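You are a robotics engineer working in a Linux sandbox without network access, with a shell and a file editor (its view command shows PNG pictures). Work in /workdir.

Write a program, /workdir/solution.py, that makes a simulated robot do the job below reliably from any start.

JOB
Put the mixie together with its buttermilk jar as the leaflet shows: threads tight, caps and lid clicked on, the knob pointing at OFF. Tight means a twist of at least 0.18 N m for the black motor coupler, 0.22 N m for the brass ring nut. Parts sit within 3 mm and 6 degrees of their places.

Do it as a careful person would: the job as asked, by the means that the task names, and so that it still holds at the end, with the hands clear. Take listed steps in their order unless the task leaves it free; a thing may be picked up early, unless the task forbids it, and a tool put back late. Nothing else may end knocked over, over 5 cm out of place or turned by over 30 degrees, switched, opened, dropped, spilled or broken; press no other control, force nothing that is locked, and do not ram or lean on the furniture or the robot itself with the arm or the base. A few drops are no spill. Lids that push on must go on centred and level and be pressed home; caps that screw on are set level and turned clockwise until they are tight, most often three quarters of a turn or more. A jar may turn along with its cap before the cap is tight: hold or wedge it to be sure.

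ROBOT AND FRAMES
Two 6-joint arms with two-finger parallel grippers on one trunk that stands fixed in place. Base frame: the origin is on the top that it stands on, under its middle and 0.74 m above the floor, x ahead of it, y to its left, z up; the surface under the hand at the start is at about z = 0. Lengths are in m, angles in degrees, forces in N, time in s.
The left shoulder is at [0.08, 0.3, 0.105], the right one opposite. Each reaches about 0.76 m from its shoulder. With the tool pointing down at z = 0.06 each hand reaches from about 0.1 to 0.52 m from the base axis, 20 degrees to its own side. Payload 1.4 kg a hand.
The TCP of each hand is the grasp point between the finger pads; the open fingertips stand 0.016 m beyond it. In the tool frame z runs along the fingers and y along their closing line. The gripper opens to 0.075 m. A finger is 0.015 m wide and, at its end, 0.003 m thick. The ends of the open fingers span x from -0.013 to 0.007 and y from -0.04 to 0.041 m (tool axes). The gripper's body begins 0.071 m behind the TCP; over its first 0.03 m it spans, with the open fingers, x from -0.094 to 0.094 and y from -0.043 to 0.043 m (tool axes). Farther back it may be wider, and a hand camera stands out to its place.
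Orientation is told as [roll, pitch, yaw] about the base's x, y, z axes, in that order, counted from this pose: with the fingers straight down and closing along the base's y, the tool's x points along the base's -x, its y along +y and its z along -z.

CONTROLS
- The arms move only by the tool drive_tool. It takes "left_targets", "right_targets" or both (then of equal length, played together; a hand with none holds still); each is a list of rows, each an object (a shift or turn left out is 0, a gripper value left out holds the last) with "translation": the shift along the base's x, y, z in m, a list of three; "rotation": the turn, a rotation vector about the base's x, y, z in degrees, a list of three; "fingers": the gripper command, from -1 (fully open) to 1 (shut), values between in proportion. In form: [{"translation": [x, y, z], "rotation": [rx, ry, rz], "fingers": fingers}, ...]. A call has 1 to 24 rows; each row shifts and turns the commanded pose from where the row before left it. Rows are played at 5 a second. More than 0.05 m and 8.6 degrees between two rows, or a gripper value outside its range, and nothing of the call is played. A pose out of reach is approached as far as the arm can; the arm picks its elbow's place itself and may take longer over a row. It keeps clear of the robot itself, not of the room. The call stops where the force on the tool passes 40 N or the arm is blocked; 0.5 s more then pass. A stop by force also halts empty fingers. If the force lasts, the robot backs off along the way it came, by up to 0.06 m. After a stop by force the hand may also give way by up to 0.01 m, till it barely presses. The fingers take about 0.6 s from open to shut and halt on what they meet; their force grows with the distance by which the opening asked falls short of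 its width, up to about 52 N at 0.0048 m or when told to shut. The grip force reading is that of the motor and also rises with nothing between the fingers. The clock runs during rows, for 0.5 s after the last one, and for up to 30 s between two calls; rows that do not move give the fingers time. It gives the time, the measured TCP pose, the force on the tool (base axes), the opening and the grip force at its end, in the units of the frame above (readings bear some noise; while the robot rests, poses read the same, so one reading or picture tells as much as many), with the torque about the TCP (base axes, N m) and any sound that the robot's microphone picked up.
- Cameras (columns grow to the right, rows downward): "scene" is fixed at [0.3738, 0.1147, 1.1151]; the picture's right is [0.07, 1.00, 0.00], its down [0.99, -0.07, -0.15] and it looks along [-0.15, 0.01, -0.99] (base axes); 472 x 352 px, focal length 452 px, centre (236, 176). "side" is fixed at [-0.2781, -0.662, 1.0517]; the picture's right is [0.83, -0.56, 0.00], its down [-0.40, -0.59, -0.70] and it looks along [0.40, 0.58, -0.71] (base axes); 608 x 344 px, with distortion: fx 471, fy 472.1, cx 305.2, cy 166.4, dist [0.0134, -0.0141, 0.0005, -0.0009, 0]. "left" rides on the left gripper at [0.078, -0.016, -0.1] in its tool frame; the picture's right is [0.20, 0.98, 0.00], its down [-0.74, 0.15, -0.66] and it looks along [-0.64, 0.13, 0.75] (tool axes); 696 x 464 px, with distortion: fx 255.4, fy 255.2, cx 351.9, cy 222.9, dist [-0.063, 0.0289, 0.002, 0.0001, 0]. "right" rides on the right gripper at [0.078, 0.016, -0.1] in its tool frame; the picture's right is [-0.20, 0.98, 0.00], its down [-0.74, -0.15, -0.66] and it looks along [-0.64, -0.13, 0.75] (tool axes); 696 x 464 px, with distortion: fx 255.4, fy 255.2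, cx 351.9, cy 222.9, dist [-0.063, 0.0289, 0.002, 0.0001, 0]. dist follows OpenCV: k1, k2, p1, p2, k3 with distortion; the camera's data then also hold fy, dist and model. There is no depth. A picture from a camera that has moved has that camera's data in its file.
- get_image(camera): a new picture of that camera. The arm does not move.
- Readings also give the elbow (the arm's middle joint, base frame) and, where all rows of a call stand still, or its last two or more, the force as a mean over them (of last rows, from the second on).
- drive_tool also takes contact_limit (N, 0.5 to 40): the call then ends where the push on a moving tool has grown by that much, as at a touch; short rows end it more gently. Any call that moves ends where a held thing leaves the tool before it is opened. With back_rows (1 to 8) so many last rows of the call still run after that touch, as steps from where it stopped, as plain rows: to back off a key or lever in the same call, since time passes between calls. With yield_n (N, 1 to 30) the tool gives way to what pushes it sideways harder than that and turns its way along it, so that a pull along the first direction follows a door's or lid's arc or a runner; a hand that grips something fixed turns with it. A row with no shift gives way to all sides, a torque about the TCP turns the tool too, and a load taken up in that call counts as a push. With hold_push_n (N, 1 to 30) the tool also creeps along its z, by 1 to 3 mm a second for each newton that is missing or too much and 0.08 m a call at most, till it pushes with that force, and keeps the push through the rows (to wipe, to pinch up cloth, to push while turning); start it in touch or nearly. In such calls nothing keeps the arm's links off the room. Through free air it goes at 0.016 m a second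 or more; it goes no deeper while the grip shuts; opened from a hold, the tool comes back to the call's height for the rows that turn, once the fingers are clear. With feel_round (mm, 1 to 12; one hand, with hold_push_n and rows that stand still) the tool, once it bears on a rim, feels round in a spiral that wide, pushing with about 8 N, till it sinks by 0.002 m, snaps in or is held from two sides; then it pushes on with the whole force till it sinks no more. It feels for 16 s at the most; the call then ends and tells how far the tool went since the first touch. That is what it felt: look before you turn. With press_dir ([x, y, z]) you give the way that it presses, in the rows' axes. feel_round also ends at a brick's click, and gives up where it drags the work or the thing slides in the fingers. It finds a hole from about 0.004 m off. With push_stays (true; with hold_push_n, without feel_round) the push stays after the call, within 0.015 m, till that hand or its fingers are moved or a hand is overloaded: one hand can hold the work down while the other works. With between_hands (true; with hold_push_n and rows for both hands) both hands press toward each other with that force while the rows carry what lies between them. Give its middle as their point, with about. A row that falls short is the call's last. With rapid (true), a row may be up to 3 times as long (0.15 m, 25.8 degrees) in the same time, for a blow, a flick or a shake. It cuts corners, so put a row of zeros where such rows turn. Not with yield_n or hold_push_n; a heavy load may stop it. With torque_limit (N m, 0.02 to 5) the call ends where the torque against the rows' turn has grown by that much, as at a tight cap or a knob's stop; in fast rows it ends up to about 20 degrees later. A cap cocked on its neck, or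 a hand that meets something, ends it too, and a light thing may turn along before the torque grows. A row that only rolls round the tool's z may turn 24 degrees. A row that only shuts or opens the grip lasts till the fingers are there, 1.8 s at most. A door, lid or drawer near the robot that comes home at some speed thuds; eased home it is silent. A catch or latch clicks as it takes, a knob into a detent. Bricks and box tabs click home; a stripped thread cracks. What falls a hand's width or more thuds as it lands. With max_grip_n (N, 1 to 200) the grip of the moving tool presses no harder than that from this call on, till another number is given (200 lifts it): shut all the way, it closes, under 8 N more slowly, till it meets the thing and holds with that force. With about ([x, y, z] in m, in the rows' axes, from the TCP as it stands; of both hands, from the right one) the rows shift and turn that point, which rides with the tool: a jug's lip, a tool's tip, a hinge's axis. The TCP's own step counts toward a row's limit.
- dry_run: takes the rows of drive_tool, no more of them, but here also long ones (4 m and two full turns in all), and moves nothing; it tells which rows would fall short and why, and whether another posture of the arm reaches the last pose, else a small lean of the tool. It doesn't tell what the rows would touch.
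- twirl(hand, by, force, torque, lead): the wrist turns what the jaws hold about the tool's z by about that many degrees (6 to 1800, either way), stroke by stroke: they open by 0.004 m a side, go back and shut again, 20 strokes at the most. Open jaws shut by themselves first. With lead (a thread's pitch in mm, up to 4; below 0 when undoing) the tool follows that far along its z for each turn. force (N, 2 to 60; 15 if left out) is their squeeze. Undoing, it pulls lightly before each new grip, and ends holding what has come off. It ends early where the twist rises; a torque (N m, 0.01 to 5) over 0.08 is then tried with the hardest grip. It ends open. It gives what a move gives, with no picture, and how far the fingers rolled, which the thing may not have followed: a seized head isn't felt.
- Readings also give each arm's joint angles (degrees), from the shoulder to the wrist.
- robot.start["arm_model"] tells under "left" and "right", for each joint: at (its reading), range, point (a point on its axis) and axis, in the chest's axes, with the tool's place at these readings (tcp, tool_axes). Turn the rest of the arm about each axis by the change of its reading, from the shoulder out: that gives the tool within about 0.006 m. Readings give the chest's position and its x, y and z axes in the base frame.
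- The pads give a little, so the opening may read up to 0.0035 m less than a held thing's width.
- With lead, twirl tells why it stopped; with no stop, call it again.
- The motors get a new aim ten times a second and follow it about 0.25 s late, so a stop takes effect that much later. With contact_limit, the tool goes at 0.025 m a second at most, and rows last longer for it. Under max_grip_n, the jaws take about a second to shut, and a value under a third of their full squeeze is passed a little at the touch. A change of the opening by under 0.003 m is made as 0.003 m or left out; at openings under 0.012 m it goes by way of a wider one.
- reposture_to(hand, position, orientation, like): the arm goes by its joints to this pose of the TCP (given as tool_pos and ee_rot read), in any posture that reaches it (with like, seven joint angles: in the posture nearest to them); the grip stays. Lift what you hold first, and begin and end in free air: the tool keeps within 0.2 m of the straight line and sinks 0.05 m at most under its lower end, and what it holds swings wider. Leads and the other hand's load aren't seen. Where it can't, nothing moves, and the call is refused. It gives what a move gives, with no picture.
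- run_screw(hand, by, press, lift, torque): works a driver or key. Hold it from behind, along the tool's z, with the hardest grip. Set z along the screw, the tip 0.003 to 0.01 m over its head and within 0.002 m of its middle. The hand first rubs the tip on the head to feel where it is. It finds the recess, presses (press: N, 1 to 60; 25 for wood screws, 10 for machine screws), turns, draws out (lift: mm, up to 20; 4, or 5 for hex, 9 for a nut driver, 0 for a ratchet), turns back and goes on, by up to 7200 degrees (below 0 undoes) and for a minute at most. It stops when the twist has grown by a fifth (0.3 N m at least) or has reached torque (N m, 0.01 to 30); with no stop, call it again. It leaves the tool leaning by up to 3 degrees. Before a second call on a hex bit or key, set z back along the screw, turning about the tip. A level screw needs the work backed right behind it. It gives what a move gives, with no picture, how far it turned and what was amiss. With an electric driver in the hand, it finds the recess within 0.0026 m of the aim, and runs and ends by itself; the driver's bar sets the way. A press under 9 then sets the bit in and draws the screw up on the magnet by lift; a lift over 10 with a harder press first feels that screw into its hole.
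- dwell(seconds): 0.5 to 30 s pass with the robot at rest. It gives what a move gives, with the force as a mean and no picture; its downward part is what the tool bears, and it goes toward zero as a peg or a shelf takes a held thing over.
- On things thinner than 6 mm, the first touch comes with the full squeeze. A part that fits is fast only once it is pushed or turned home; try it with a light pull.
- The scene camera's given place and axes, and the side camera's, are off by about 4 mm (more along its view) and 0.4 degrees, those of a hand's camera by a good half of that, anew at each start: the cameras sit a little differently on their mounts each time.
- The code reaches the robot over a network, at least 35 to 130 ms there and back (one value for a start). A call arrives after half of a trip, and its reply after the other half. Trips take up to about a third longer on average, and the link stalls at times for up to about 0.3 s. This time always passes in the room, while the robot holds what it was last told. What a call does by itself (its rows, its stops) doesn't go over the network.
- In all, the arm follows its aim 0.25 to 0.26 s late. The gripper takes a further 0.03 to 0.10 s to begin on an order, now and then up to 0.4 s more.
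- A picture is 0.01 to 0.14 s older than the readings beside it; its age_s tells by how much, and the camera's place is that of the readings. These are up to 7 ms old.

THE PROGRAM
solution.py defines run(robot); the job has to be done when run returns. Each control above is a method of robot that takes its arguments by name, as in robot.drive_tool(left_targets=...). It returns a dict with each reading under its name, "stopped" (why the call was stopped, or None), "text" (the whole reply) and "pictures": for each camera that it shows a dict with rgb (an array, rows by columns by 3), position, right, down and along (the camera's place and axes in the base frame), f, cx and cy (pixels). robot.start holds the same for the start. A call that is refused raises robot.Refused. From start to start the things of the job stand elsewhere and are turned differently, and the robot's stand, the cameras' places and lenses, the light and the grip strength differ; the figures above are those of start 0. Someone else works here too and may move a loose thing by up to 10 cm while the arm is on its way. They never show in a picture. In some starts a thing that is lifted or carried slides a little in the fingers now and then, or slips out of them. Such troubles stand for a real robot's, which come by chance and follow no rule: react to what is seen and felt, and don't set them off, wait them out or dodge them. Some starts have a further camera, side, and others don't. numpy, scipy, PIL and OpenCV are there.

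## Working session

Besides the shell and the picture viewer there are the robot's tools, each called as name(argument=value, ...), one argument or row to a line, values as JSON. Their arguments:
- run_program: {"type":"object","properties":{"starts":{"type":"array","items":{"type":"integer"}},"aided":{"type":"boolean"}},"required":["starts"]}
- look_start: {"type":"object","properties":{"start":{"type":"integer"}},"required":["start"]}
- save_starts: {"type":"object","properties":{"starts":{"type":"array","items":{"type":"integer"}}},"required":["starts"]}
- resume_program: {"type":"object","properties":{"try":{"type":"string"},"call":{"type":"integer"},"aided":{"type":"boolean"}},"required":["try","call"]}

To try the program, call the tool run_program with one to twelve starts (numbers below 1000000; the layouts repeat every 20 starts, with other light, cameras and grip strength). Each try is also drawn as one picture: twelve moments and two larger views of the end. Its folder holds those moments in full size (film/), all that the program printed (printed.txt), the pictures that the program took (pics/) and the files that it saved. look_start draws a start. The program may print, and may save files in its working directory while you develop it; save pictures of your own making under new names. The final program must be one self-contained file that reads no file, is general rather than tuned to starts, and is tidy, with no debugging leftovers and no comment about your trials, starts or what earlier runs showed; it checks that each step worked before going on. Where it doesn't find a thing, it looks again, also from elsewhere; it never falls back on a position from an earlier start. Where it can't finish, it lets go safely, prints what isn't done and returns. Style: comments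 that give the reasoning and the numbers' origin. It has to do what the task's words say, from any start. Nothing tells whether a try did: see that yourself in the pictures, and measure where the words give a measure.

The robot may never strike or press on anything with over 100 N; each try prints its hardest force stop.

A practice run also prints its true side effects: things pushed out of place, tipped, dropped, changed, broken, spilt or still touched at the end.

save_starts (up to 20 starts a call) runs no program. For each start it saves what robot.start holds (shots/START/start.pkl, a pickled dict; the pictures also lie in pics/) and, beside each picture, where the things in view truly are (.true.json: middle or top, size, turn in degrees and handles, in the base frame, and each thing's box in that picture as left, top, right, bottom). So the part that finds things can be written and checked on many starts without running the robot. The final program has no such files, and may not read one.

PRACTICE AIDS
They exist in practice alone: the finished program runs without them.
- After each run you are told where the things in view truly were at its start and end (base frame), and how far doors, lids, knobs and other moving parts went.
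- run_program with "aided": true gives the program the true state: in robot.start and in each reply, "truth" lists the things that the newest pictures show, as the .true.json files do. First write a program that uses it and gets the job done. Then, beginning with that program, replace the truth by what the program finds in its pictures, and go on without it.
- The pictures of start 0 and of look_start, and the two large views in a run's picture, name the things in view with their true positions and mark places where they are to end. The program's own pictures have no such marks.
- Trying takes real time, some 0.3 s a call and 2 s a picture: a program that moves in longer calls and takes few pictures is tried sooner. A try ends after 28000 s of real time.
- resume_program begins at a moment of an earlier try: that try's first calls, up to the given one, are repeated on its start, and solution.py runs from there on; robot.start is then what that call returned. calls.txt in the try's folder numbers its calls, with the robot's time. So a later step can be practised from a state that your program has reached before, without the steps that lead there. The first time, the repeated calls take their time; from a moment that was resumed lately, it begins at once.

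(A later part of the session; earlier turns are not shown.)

```bash
cd /workdir && wc -l src/* && cat src/head.txt && cat src/p3b_find.py
```

```text
   10 src/head.txt
  241 src/p1_geom.py
  104 src/p2_parts.py
  242 src/p3_belief.py
  126 src/p3b_find.py
  217 src/p4_arm.py
  366 src/p5_bench.py
  247 src/p6_handling.py
  423 src/p7_job.py
 1976 total
"""Puts the mixie together with its buttermilk jar, in the order of the leaflet.

The arms are soft and their readings are some millimetres and degrees off, while the parts have about
a millimetre of play. So all aiming goes by the two hand cameras: the known outlines of the parts and
fingers are fitted to every picture, which tells where the parts are and calibrates the arms at once.
For each part one hand fetches it, holds it over its guide and feels it down, while the other watches
from the side. Threads are turned till the wrist feels the twist, push fits are pressed till they click,
and each part is looked at in its place before the next is fetched. A step that fails is tried again
from wherever the part then is.
"""


# ---------------------------------------------------------------- finding a part anew

class Tint:
    """A colour as two ratios that shade leaves alone, and its range of brightness."""

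    def __init__(self, red, yellow, darkest, brightest, gloss=0.0):
        self.ratios, self.darkest, self.brightest = np.array([red, yellow]), darkest, brightest
        self.width = 0.2 + 0.19 * np.hypot(red, yellow) + gloss  # colour casts shift each ratio by up to 0.15

    def likeness(self, rgb):
        colour = rgb @ OPPONENT
        light = colour[..., 0]
        off = (((colour[..., 1:] / (light[..., None] + 10) - self.ratios) / self.width) ** 2).sum(-1)
        off += (np.log((light + 1) / (np.clip(light, self.darkest, self.brightest) + 1)) / 0.3) ** 2
        return 1 / (1 + off ** 2)


RED, BLACK, DARK = Tint(0.72, 0.3, 25, 120), Tint(-0.02, -0.02, 0, 55), Tint(-0.02, -0.02, 0, 80)
DEEP_RED, WHITE, STEEL = Tint(0.95, 0.4, 25, 120), Tint(-0.01, 0.05, 85, 255), Tint(0, 0.03, 30, 255)
# Each part's colour, and radius and height (mm) of a circle on its upper face that shows it.
FACES = {
    'motor': (RED, 51, 114), 'shield': (Tint(-0.04, -0.04, 65, 200), 12, 8.5), 'coupler': (BLACK, 12, 19.5),
    'spindle': (Tint(0.01, 0.1, 70, 255), 11, 15.5), 'foot': (BLACK, 34, 45), 'jar': (STEEL, 52, 64),
    'seal': (Tint(0.84, 0.5, 35, 170), 20, 5.5), 'nut': (Tint(0.22, 0.65, 35, 200), 18, 11.5),
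    'spacer': (Tint(0.47, 0.71, 45, 200), 7, 8.5), 'whipper': (STEEL, 18, 4), 'lid': (WHITE, 42, 14),
    'cap': (Tint(-0.31, -0.66, 25, 170), 5, 17.5), 'stopper': (Tint(0.66, 0.3, 25, 120, 0.08), 8, 21.5),
    'knob': (WHITE, 12, 18.5)}


def patch(xs, ys, z):
    return np.array([(x, y, z) for x in xs for y in ys], float)


# Coloured places (mm) that tell how a part is turned: the panel, the lugs, the handle, the pointer.
MARKS = {'motor': (DEEP_RED, patch((-134, -122, -104), np.linspace(-36, 36, 9), PANEL_Z + 0.5)),
         'foot': (BLACK, thrice(patch((51, 53), (-4, -2, 0, 2, 4), 9))),
         'jar': (BLACK, patch((-4, 0, 4), (-70, -76, -82, -88), 55)),
         'knob': (RED, np.array([(4, 1, 18.5), (4, -1, 18.5), (6, 0, 18.5), (8, 0, 18.5), (10, 0, 18.5)]))}
HANDLE = np.vstack([patch((-3, 0, 3), (-64, -70, -76, -82), 48.7)]  # places inside it, for views from the side
                   + [patch((-3, 0, 3), [-93], z) for z in (14, 21, 28, 35)])


def colour_at(picture, tint, points, solids):
    """How like `tint` the picture is at these points, and which of them can be seen."""
    camera = picture.camera.pose()
    q = camera.inv()(points)
    seen = picture.inside(q, 2)
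    for solid in solids:
        seen[seen] = ~solid.hides(camera.p, points[seen], 0.0)
    return tint.likeness(picture.sample(picture.project(q))) * seen, seen


def likely_places(picture, name, level, solids):
    """Where an upright part on this level would show its colour and its outline, best first."""
    camera, (tint, radius, height), shape = picture.camera.pose(), FACES[name], SHAPES[name][0]
    cell = 1.5 * MM  # the grid covers the table from the trunk to just short of the leaflet, whose drawings mislead
    xs, ys = (np.arange(max(c - 0.33, low), min(c + 0.33, high), cell)
              for c, low, high in zip(camera.p, (0.03, -0.7), (0.515, 0.7)))
    grid = np.stack([*np.meshgrid(xs, ys), np.full((len(ys), len(xs)), level)], -1)
    like, seen = colour_at(picture, tint, grid + height * MM * Z, [])

    def round_about(image, r):
        n = int(round(r / cell))
        kernel = cv2.circle(np.zeros((2 * n + 1, 2 * n + 1), np.float32), (n, n), n, 1)
        return cv2.filter2D(image.astype(np.float32), -1, kernel / kernel.sum(), borderType=cv2.BORDER_CONSTANT)

    within, outside = round_about(like, radius * MM), round_about(like, shape.rz[:, 0].max() + 7 * MM)
    places = grid[(within > 0.45) & (within > outside + 0.08)]
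    places = places[::1 + len(places) // 20000]
    offset = camera.p - places
    distance = np.hypot(offset[:, 0], offset[:, 1])
    band, score = (np.arctan2(distance, offset[:, 2]) / 0.1).astype(int), np.zeros(len(places))
    for k in np.unique(band):
        points, tangents, _ = shape.edges(eye := np.array([np.tan(0.1 * k + 0.05), 0, 1]) * offset[0, 2], 2 * MM)
        pick = np.flatnonzero(~shape.hides(eye, points))
        pick = pick[np.linspace(0, len(pick) - 1, 40).astype(int)]
        facing = rot(np.arctan2(offset[band == k, 1:2], offset[band == k, :1]) * Z).transpose(0, 2, 1)
        a, b = (picture.project(camera.inv()(places[band == k, None] + p[pick] @ facing))
                for p in (points, points + MM * tangents))
        score[band == k] = picture.edge_strength(a, (b - a)[..., ::-1] * [-1, 1]).mean(1)
    order = np.argsort(-score)
    places = places[order[score[order] > 0.2]]
    for solid in solids:
        places = places[~solid.hides(camera.p, places + height * MM * Z, 0.0)]
    while len(places):
        yield places[0]
        places = places[np.linalg.norm(places - places[0], axis=1) > 12 * MM]


def turn_of(picture, body, solids):
    """By how many degrees the body has to be turned to bring its mark onto that in the picture."""
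    tint, points = MARKS[body.name]
    angles = np.arange(-180, 180, 1.5)
    like, seen = colour_at(picture, tint, body.pose()(points * MM @ rot(np.radians(-angles)[:, None] * Z)), solids)
    score = like.sum(1) / np.maximum(seen.sum(1), len(points) / (3 if body.name == 'foot' else 1.2))
    k = score.argmax()
    if score[k] < 0.25 + np.percentile(score, 30):
        return None
    off = wrap(angles - angles[k])
    return angles[k] + np.average(off, weights=np.maximum(score - 0.7 * score[k], 0) * (np.abs(off) < 40))


def sightings(picture, name, level, solids, count=3):
    """Poses at which the part may stand in this picture, each with its agreement from 0 to 1."""
    found = []
    for place in itertools.islice(likely_places(picture, name, level, solids), count):
        scratch, view = Belief(), copy.copy(picture)
        view.camera, view.fingers = Body(scratch, 'camera', [], None, picture.camera.pose(), spread(0, 0)), []
        body = Body(scratch, name, SHAPES[name][:1], None, Pose(None, place), spread(2, [1.5, 1.5, 0]))
        sight = np.r_[place - view.camera.pose().p, 0, 0, 0]
        scratch.P[body.index, body.index] += 0.04 ** 2 * np.outer(sight, sight)  # heights are unsure
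        agreement = scratch.fit([view], [body], solids + [body]).get(name, 0)
        tint, radius, height = FACES[name]
        like, seen = colour_at(view, tint, body.pose()(ring_of(radius, height, 24)[None] * MM), solids)
        if name in MARKS:
            angle = turn_of(view, body, solids + [body])
            if angle is None:
                continue
            body.local = body.local @ Pose(turn(Z, angle))
        # A short piece of outline fits on many things.
        whole, shown = (sum(len(o.uv) for o in scratch.outlines(view, [body], hiding + [body], margin))
                        for hiding, margin in (([], -999), (solids, 5)))
        found.append((agreement * min(1, like.mean() / 0.6) * min(1, 0.4 + shown / max(whole, 1)), body.pose()))
    return sorted(found, key=lambda f: -f[0])
```

```bash
cd /workdir && cat src/p7_job.py
```

```text
# ---------------------------------------------------------------- putting it together

TIGHT = 0.36  # N m beyond the friction; the task asks for 0.18 and 0.22, and readings scatter by 0.05
PITCH = {'coupler': 1 * MM, 'nut': 2 * MM}
LEAD = {'jar': 2.5}  # degrees by which it is set ahead, since the nut drags it back by 2 to 5
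FIRM = 34  # N; push fits take up to about 25


class Undone(Failed):
    def __init__(self, name):
        super().__init__(f'the {name} has left its place')
        self.name = name


class Job(Handling):
    # ---- where a part goes

    def seat(self, name):
        """The part's final place, plumb under the mouth of its guide."""
        step = STEPS[name]
        return self.parts[step.base].pose()(step.seat + step.entry * Z) - step.entry * Z

    def seated(self, arm, name, grip, off=0):
        """The tool's pose with the part home, heading `off` degrees beside the arm as far as symmetry allows."""
        repeat, motor, p = STEPS[name].repeat, self.parts['motor'].pose(), self.seat(name)
        spin = wrap(arm.bearing(p) + off - tool_yaw(motor @ grip))
        if repeat:
            spin = repeat * round(spin / repeat) + LEAD.get(name, 0)
        return Pose(motor.R @ turn(Z, spin), p) @ grip

    def goal(self, arm, rise=0.0, off=0):
        return self.seated(arm, arm.held.name, arm.held.local.inv(), off).shifted(rise * Z)

    def miss(self, name):
        return self.parts[name].pose().p - self.seat(name)

    def on_guide(self, name):
        miss, step = self.miss(name), STEPS[name]
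        return np.hypot(*miss[:2]) < 3 * MM and -4 * MM < miss[2] < max(step.entry - 2.5 * MM, step.rest + MM)

    def engaged(self, name):
        """Beside its guide a part would be over 10 mm off the axis, so it is on it, however badly."""
        miss = self.miss(name)
        return np.hypot(*miss[:2]) < 10 * MM and miss[2] < STEPS[name].entry - 1.5 * MM

    def twist(self, name):
        """By how many degrees the part is turned from the way that the leaflet shows."""
        R, repeat = self.parts['motor'].pose().R.T @ self.parts[name].pose().R, STEPS[name].repeat
        return (heading(R[:, 0]) + repeat / 2) % repeat - repeat / 2 if repeat else 0

    def is_home(self, name):
        """A first try has to leave room for the cameras' error. A click proves the height; too low is an error."""
        miss, tilt = self.miss(name), angle_between(self.parts[name].pose().R[:, 2], Z)
        dbg('HOME?', name, miss * 1e3, round(tilt, 1), round(self.twist(name), 1))
        leeway = 3 * MM if self.attempt or self.clicked else 2.5 * MM
        near = max(np.hypot(*miss[:2]), miss[2] * (not self.clicked), -0.6 * miss[2]) < leeway
        return near and tilt < 4 and abs(self.twist(name) - LEAD.get(name, 0)) < 4

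    def read_heading(self):
        """Look straight at the motor's panel, which tells how the keyed parts have to be turned."""
        panel = self.seat('knob')
        arm = min(self.arms, key=lambda arm: apart(arm.points[0], panel))
        eye = panel + self.parts['motor'].pose().R @ [-0.04, 0.04 * arm.sign, 0.17]
        self.look_from(arm, self.viewpoint(arm, panel, eye, []), [])
        self.seek_turn('motor')

    # ---- fetching

    def best_grip(self, name, pose, push):
        """Cost, arm and grip of the easiest way to bring the part from `pose` to its seat."""
        step, options = STEPS[name], []
        for arm in self.arms:
            def goals(grip):
                home = self.seated(arm, name, grip)
                swung = [self.seated(arm, name, grip, off) for off in (-24, 24) if step.fit == 'thread']
                return [home, home.shifted((step.entry + 4 * MM) * Z)] + swung

            cost, grip = self.plan(arm, name, pose, goals, step.leans, name == 'knob', push)
            options.append((cost + 20 * apart(arm.points[0], self.seat(name)), arm, grip))
        return min(options, key=lambda option: option[0])

    def relay(self, name):
        """One hand brings a part to a place from which the other can mount it."""
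        pose, options = self.parts[name].pose(), []
        between = np.array([0.2, 0, 0])  # both hands reach best just ahead of the trunk
        for spot in sorted(self.free_spots(name), key=lambda spot: apart(spot, between)):
            onward = self.best_grip(name, Pose(self.parts['motor'].pose().R, spot), 0)[0]
            for arm in self.arms if onward < np.inf else ():
                cost, grip = self.plan(arm, name, pose, lambda g: [self.standing(arm, name, spot, g)], (8, 36), True)
                options += [(cost + onward, arm, grip, spot)] if grip else []
            if len(options) > 1:
                break
        if not options:
            raise Missing(name, 'is out of both hands\' reach')
        _, arm, grip, spot = min(options, key=lambda option: option[0])
        self.take(arm, name, grip)
        self.lift(arm)
        self.set_down(arm, [spot])

    def fetch(self, name):
        step = STEPS[name]
        push = step.push if self.on_guide(name) else 0.6 * step.push
        for _ in range(2):
            _, arm, grip = self.best_grip(name, self.parts[name].pose(), push)
            if grip is not None:
                self.take(arm, name, grip)
                return arm
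            if not self.engaged(name):
                self.relay(name)
        raise Failed(f'no hand can bring the {name} to its place')

    def holds_well(self, arm):
        """Whether the part still sits in the fingers so that it can be mounted."""
        step, grip = STEPS[arm.held.name], arm.held.local.inv()
        lean = np.degrees(np.arctan2(-grip.R[2, 0], -grip.R[2, 2]))
        least = step.leans[0] - (3 if step.fit == 'thread' else 8)
        return least < lean < step.leans[1] + 3 and arm.reach(self.goal(arm, step.entry)) is not None

    # ---- fitting

    def stand_by(self, arm):
        """The other hand watches the work from the side."""
        name, other = arm.held.name, self.other(arm)
        step = STEPS[name]
        target = self.seat(name) + max(step.entry, step.depth) * Z
        sweep = [(0, 0), (step.clear + 0.03, 0)] + [(0, -56), (0, 56)] * (step.fit == 'thread')
        postures = [arm.lean_to(self.goal(arm, rise, off)) for rise, off in sweep]
        in_jar = name == 'nut' or step.base == 'spindle'
        eye = target + turn(Z, arm.bearing(target) - 90 * arm.sign) @ ([0.11, 0, 0.17] if in_jar else [0.17, 0, 0.1])
        self.travel(other, self.viewpoint(other, target, eye, postures), FULL_GAP)

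    def present(self, arm):
        """Bring the held part right over its guide."""
        part, both = arm.held, [arm, self.other(arm)]
        name, step = part.name, STEPS[part.name]
        self.make_way(arm, arm.lean_to(self.goal(arm)))
        self.travel(arm, arm.lean_to(self.goal(arm, step.clear + 0.025)))
        self.watch([arm], name, SLIP)
        if not self.holds_well(arm):
            raise Failed(f'the {name} has slid in the fingers')
        self.stand_by(arm)
        self.watch(both, name, SLIP)
        self.hoist(arm, self.goal(arm), ladder(step.clear + 0.025, step.entry + 0.008))
        self.watch(both, name, SLIP)
        if name == 'foot':  # its lugs have to meet the motor's slots
            self.seek_turn(name)
        for _ in range(4):
            self.settle(arm, self.goal(arm, step.entry + 4 * MM), 0.5 * MM, part.local.p)
            self.watch(both, name, SLIP)
            dbg('miss', self.miss(name) * 1e3)
            if np.hypot(*self.miss(name)[:2]) < 0.6 * MM:
                break

    def bear(self, arm, rises, forces, step=7 * MM):
        """Go through these heights over the seat while the held part exerts these forces."""
        off = wrap(tool_yaw(arm.pose()) - arm.bearing(self.seat(arm.held.name)))
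        goal = self.goal(arm, 0, off)
        return self.drive(arm, [arm.aim(goal.shifted(rise * Z), force, arm.held.local.p)
                                for rise, force in zip(rises, forces)], step=step)

    def lower(self, arm, push):
        """Feel the part down its guide: where it sticks, rock it and push harder. Tells the last push."""
        name, step = arm.held.name, STEPS[arm.held.name]
        floor = {'thread': step.rest, 'snap': -20 * MM}.get(step.fit, 0.8 * MM)
        most = np.clip(arm.strength(arm.q), 4, step.push)
        push, stuck = min(push, most), 0
        for _ in range(30):
            rise = self.miss(name)[2]
            lead = min(8 * MM, max(rise - step.rest, 0) + 4 * MM)
            self.bear(arm, np.linspace(rise, rise - lead, 4)[1:], [-push * Z] * 3)
            now = self.miss(name)[2]
            dbg('lower', self.miss(name) * 1e3, round(push), round(arm.force[2]))
            # The arm and its pads give, unread, by about 0.2 mm for each N.
            if now < floor - 0.2 * MM * push or step.fit == 'snap' and self.clicked:
                break
            if now > rise - 2.5 * MM:
                stuck += 1
                # A hard push is only for a part that has found its guide.
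                if stuck > 2 and push >= (most if now < step.entry - 1.5 * MM else 4):
                    break
                if stuck <= 2:
                    star = ring_of(1.5 * stuck, -4, 6)[[0, 3, 1, 4, 2, 5]]
                    self.bear(arm, [now] * 7, [*star, -4 * Z], step=25 * MM)
                push = min(most, push + 4 * (self.miss(name)[2] > now - 2.5 * MM))
        # Ease off, but not all the way: the arm springs back and might pull a catch open again.
        rises = self.miss(name)[2] + np.array([0.08, 0.13]) * MM * push
        self.bear(arm, rises, [-push / 2 * Z, -(1 + push / 8) * Z])
        return push

    def insert(self, arm):
        """Lower the part until the cameras, too, show it as far down as it goes in the hand."""
        name, step, push = arm.held.name, STEPS[arm.held.name], 0
        for again in range(3):
            if again:  # the pads creep down the seal till their tips stand on the foot, so it needs a new grip
                yaw, lean = tool_yaw(arm.held.local.inv()), angle_between(arm.pose().R[:, 2], -Z)
                self.let_go(arm, name, self.parts[step.base])
                self.grasp(arm, name, grips(name, yaw, lean)[0].shifted(0.5 * MM * Z))
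            push = self.lower(arm, push)
            # The parts below have some play, and the motor may give way.
            for below in {step.base, 'motor'}:
                self.parts[below].loosen(spread([0.3, 0.3, 0.05], [0.05, 0.05, 0.3]))
            self.look([arm, self.other(arm)], name, SLIP)
            if not self.on_guide(name):
                raise Failed(f'the {name} does not enter its place')
            if step.fit != 'tight' or again and self.miss(name)[2] < 0.5 * MM:
                break

    def press(self, name):
        """Push a part home from above with the fingertips, where the pads could not hold it hard enough.

        Tells whether it had the full push.
        """
        step, part, height = STEPS[name], self.parts[name], size_of(name)[1]
        raised = part.pose().shifted((height - step.depth) * Z)
        options = [(*self.plan(arm, name, raised, lambda g: [raised @ g], step.leans, False, FIRM), arm)
                   for arm in self.arms]
        _, grip, arm = min(options, key=lambda option: option[0])
        if grip is None:
            raise Failed(f'no hand can press the {name}')

        def over(rise):
            R = (raised @ grip).R
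            return Pose(R, part.pose()(height * Z) + rise * Z - R @ HEEL)

        self.make_way(arm, arm.lean_to(over(0)))
        self.travel(arm, arm.lean_to(over(self.headroom(arm, over(0), 0.02, gap=step.span))), step.span)
        self.watch([arm], name)
        self.hoist(arm, over(0), [12 * MM])
        self.watch([arm], name)
        self.settle(arm, over(3 * MM), MM, HEEL)
        push = 0
        for push in ladder(0, FIRM, 4):
            off = arm.pose()(HEEL) - over(0)(HEEL)
            dbg('press', off * 1e3, round(push), arm.force)
            # Unread, the arm gives by up to 0.55 mm for each N; more than that, and the tips have slid off.
            if self.clicked or np.linalg.norm(off) > (6 + 0.55 * push) * MM:
                break
            self.drive(arm, [arm.aim(over(min(off[2], 0)), -push * Z, HEEL)], step=4 * MM)
        self.drive(arm, [arm.aim(over(0), -push / 3 * Z, HEEL), arm.aim(over(2 * MM))], step=7 * MM)
        self.rise(arm, 0.02)
        self.watch([arm, self.other(arm)], name, NUDGE)
        return push == FIRM

    def sweep(self, arm, name, lean, end, by=8):
        """Tool poses round a mounted part, from the present heading to `end`."""
        base = Pose(None, self.seat(name) + self.miss(name)[2] * Z)
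        return [base @ grips(name, yaw, lean)[0] for yaw in ladder(tool_yaw(arm.pose()), end, by)]

    def stroke(self, arm, name, lean, end, drag, torque):
        """Turn the clamped part clockwise; tells whether it stood that torque. `drag` lists the free strokes' twist."""
        # With this light squeeze the pads slip before the thread can take harm.
        poses = self.sweep(arm, name, lean, end)
        reply = self.drive(arm, [arm.aim(pose, -3 * Z) for pose in poses], still=0, torque_limit=0.25)
        dbg('stroke', round(tool_yaw(arm.pose()) - end), arm.torque * 10, bool(reply['stopped']))
        if not reply['stopped'] and arm.torque[2] < np.median(drag) + TIGHT / 2:
            drag.append(arm.torque[2])
            return False
        for pose in self.sweep(arm, name, lean, end - 6, 2):  # each 2 degrees add up to 0.15 N m
            if arm.gap < STEPS[name].width - 7 * MM:
                raise Failed(f'the fingers have slid off the {name}')
            self.drive(arm, [arm.aim(pose, -2 * Z)], still=0, max_grip_n=48)
            dbg('tighten', arm.torque * 10, round(tool_yaw(arm.pose()) - tool_yaw(pose), 1))
            if arm.torque[2] > np.median(drag) + torque:
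                return True
        return False

    def regrip(self, arm, name, lean, end):
        """Open, swing round the part to the heading `end`, and clamp it again."""
        def look():
            self.parts[name].loosen(spread([0.1, 0.1, 0.7], 0.3))
            self.parts[STEPS[name].base].loosen(spread([0.1, 0.1, 0.03], [0.03, 0.03, 0.3]))
            self.parts['jar'].loosen(spread(0.15, [0.2, 0.2, 0.7]) * (name == 'nut'))
            self.look([arm, self.other(arm)], name)

        self.slide(arm, [arm.pose()], gap=STEPS[name].width + 5 * MM)
        if name == 'nut' and arm.sign * (end - tool_yaw(arm.pose())) < 0:  # at that end the hand hides the nut
            look()
        way = self.sweep(arm, name, lean, end)
        self.settle(arm, way[-1], 1.6 * MM, approach=way, hop=3 * MM)
        arm.rest(0.15)
        look()
        self.clamp(arm, name)

    def slacken(self, arm, name, lean, first, last, degrees):
        for _ in range(int(degrees / (first - last)) + 1):
            self.regrip(arm, name, lean, last)
            poses = self.sweep(arm, name, lean, first)
            self.drive(arm, [arm.aim(pose, -3 * Z) for pose in poses], max_grip_n=48, torque_limit=0.8)

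    def screw(self, arm):
        """Turn the part down its thread, stroke by stroke, till it is tight."""
        part, name, step = arm.held, arm.held.name, STEPS[arm.held.name]
        half = next((half for half in range(56, 16, -8)
                     if all(arm.reach(self.goal(arm, 5 * MM, off)) is not None for off in (half, -half))), 16)
        first, last = arm.bearing(self.seat(name)) + np.array([half, -half])
        lean = angle_between(arm.pose().R[:, 2], -Z)
        arm.held = None
        part.attach(self.parts[step.base])
        drag, was_tight, jams = [0.1], False, 0  # the thread's and the wrist's friction show as about 0.1 N m
        for _ in range(2800 // (2 * half)):  # the threads take 3 and 4 turns
            start = tool_yaw(arm.pose())
            stood = self.stroke(arm, name, lean, last, drag, TIGHT + 0.08 * jams)
            turned = max(start - tool_yaw(arm.pose()), 0)
            part.correct(np.r_[-Z * min(max(self.miss(name)[2], 0), PITCH[name] * turned / 360), 0, 0, 0])
            # The hand may have met something; only a twist that comes back after a new grip is the thread's.
            if stood and was_tight and turned < 35:
                return
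            self.regrip(arm, name, lean, first)
            was_tight = stood and self.miss(name)[2] < 2.5 * MM
            jams = jams + 1 if stood and not was_tight else 0
            if jams == 3:
                self.slacken(arm, name, lean, first, last, 60)
                raise Failed(f'the {name} jams on its thread')
            if was_tight and name == 'nut' and not self.jar_is_straight():
                self.slacken(arm, name, lean, first, last, 200)
                raise Undone('jar')
        raise Failed(f'the {name} does not come tight')

    def jar_is_straight(self):
        """The nut may drag the jar round in its last turn."""
        self.seek_turn('jar')
        return abs(self.twist('jar')) < (4.5 if self.attempt < 4 else 5.5)

    def mount(self, name):
        """One try at a step, from wherever the part now is."""
        step, part = STEPS[name], self.parts[name]
        checkpoint(self, name)
        if step.repeat and part.parent is None:
            self.read_heading()
        arm = part.parent if part.parent in self.arms else self.fetch(name)
        if not self.engaged(name):
            self.clicks = min(self.clicks, 0)
            self.lift(arm)
            self.present(arm)
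        else:
            self.stand_by(arm)
            angles = ladder(0, LEAD.get(name, 0) - self.twist(name), 6)
            self.slide(arm, [arm.pose().turned(turn(Z, angle), self.seat(name)) for angle in angles])
        checkpoint(self, name + ' over')
        self.insert(arm)
        checkpoint(self, name + ' down')
        if step.fit == 'thread':
            self.screw(arm)
        if step.fit == 'loose':
            part.correct(np.r_[arm.pose().R.T @ Z * -self.miss(name)[2], 0, 0, 0])  # it sinks as it is let go
        self.release(arm, name, self.parts[step.base])
        self.watch([arm, self.other(arm)], name, NUDGE)
        pressed = step.fit == 'snap' and not self.clicked and self.on_guide(name) and self.press(name)
        if not self.is_home(name):
            raise Failed(f'the {name} is not home')
        if name == 'nut' and not self.jar_is_straight():
            raise Failed('the jar has turned')
        if step.fit == 'snap' and not self.clicked:
            if not pressed or self.attempt < 3:
                raise Failed(f'the {name} has not clicked')
            print(f'The {name} was pressed hard several times and looks home, but no click was heard.')

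    # ---- the whole job

    def recover(self):
        """Get the hands free after a try that went wrong; a part whose grip won't do is set down."""
        for arm in self.arms:
            arm.trim = np.zeros(6)
            # What is on its guide stays there: pulling at it might lift or drag the whole mixie.
            if arm.held and (self.clicked or self.engaged(arm.held.name)):
                self.release(arm, arm.held.name, self.parts[STEPS[arm.held.name].base])
            self.slide(arm, [arm.pose()], gap=arm.gap + 7 * MM if arm.shut and not arm.held else None, still=4)
            if self.clearance(arm, arm.q, self.posts(), []) < ROOM / 2:
                self.rise(arm, 0.02)
        for arm in self.arms:
            if arm.held and (self.attempt % 3 == 2 or not self.holds_well(arm)):
                self.put_back(arm)
            if not arm.held and self.attempt % 3 == 2:  # a fresh start from elsewhere
                self.park(arm)

    def put_back(self, arm):
        home = self.homes[arm.held.name]
        self.set_down(arm, sorted(self.free_spots(arm.held.name), key=lambda spot: apart(spot, home)))

    def complete(self, name):
        to_do, trouble, self.clicks = [name], None, 0
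        for self.attempt in range(len(SIDES)):
            try:
                if trouble:
                    self.recover()
                if isinstance(trouble, Missing) and self.parts[trouble.name].parent not in self.arms:
                    self.find(trouble.name)
                while to_do:
                    self.mount(to_do[-1])
                    to_do.pop()
                return
            except Failed as error:
                print(f'{name}: {error}')
                trouble = error
                to_do += [error.name] if isinstance(error, Undone) else []
        raise trouble

    def retire(self):
        """Let go of everything and take the hands away."""
        for arm in sorted(self.arms, key=lambda arm: bool(arm.held)):
            try:
                with suppress(Failed):
                    self.recover()
                if arm.held:
                    self.put_back(arm)
                self.park(arm)
            except Exception as error:
                print(f'The {arm.side} hand is not put away: {error}.')


def run(robot):
    job, to_do = Job(robot), list(STEPS)
    try:
        job.survey()
        while to_do:
            job.complete(to_do[0])
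            to_do.pop(0)
        print('The mixie is put together.')
    except Exception as error:  # whatever went wrong, the hands have to let go safely
        print(f'Not done: {", ".join(to_do)} ({error}).')
    job.retire()
```

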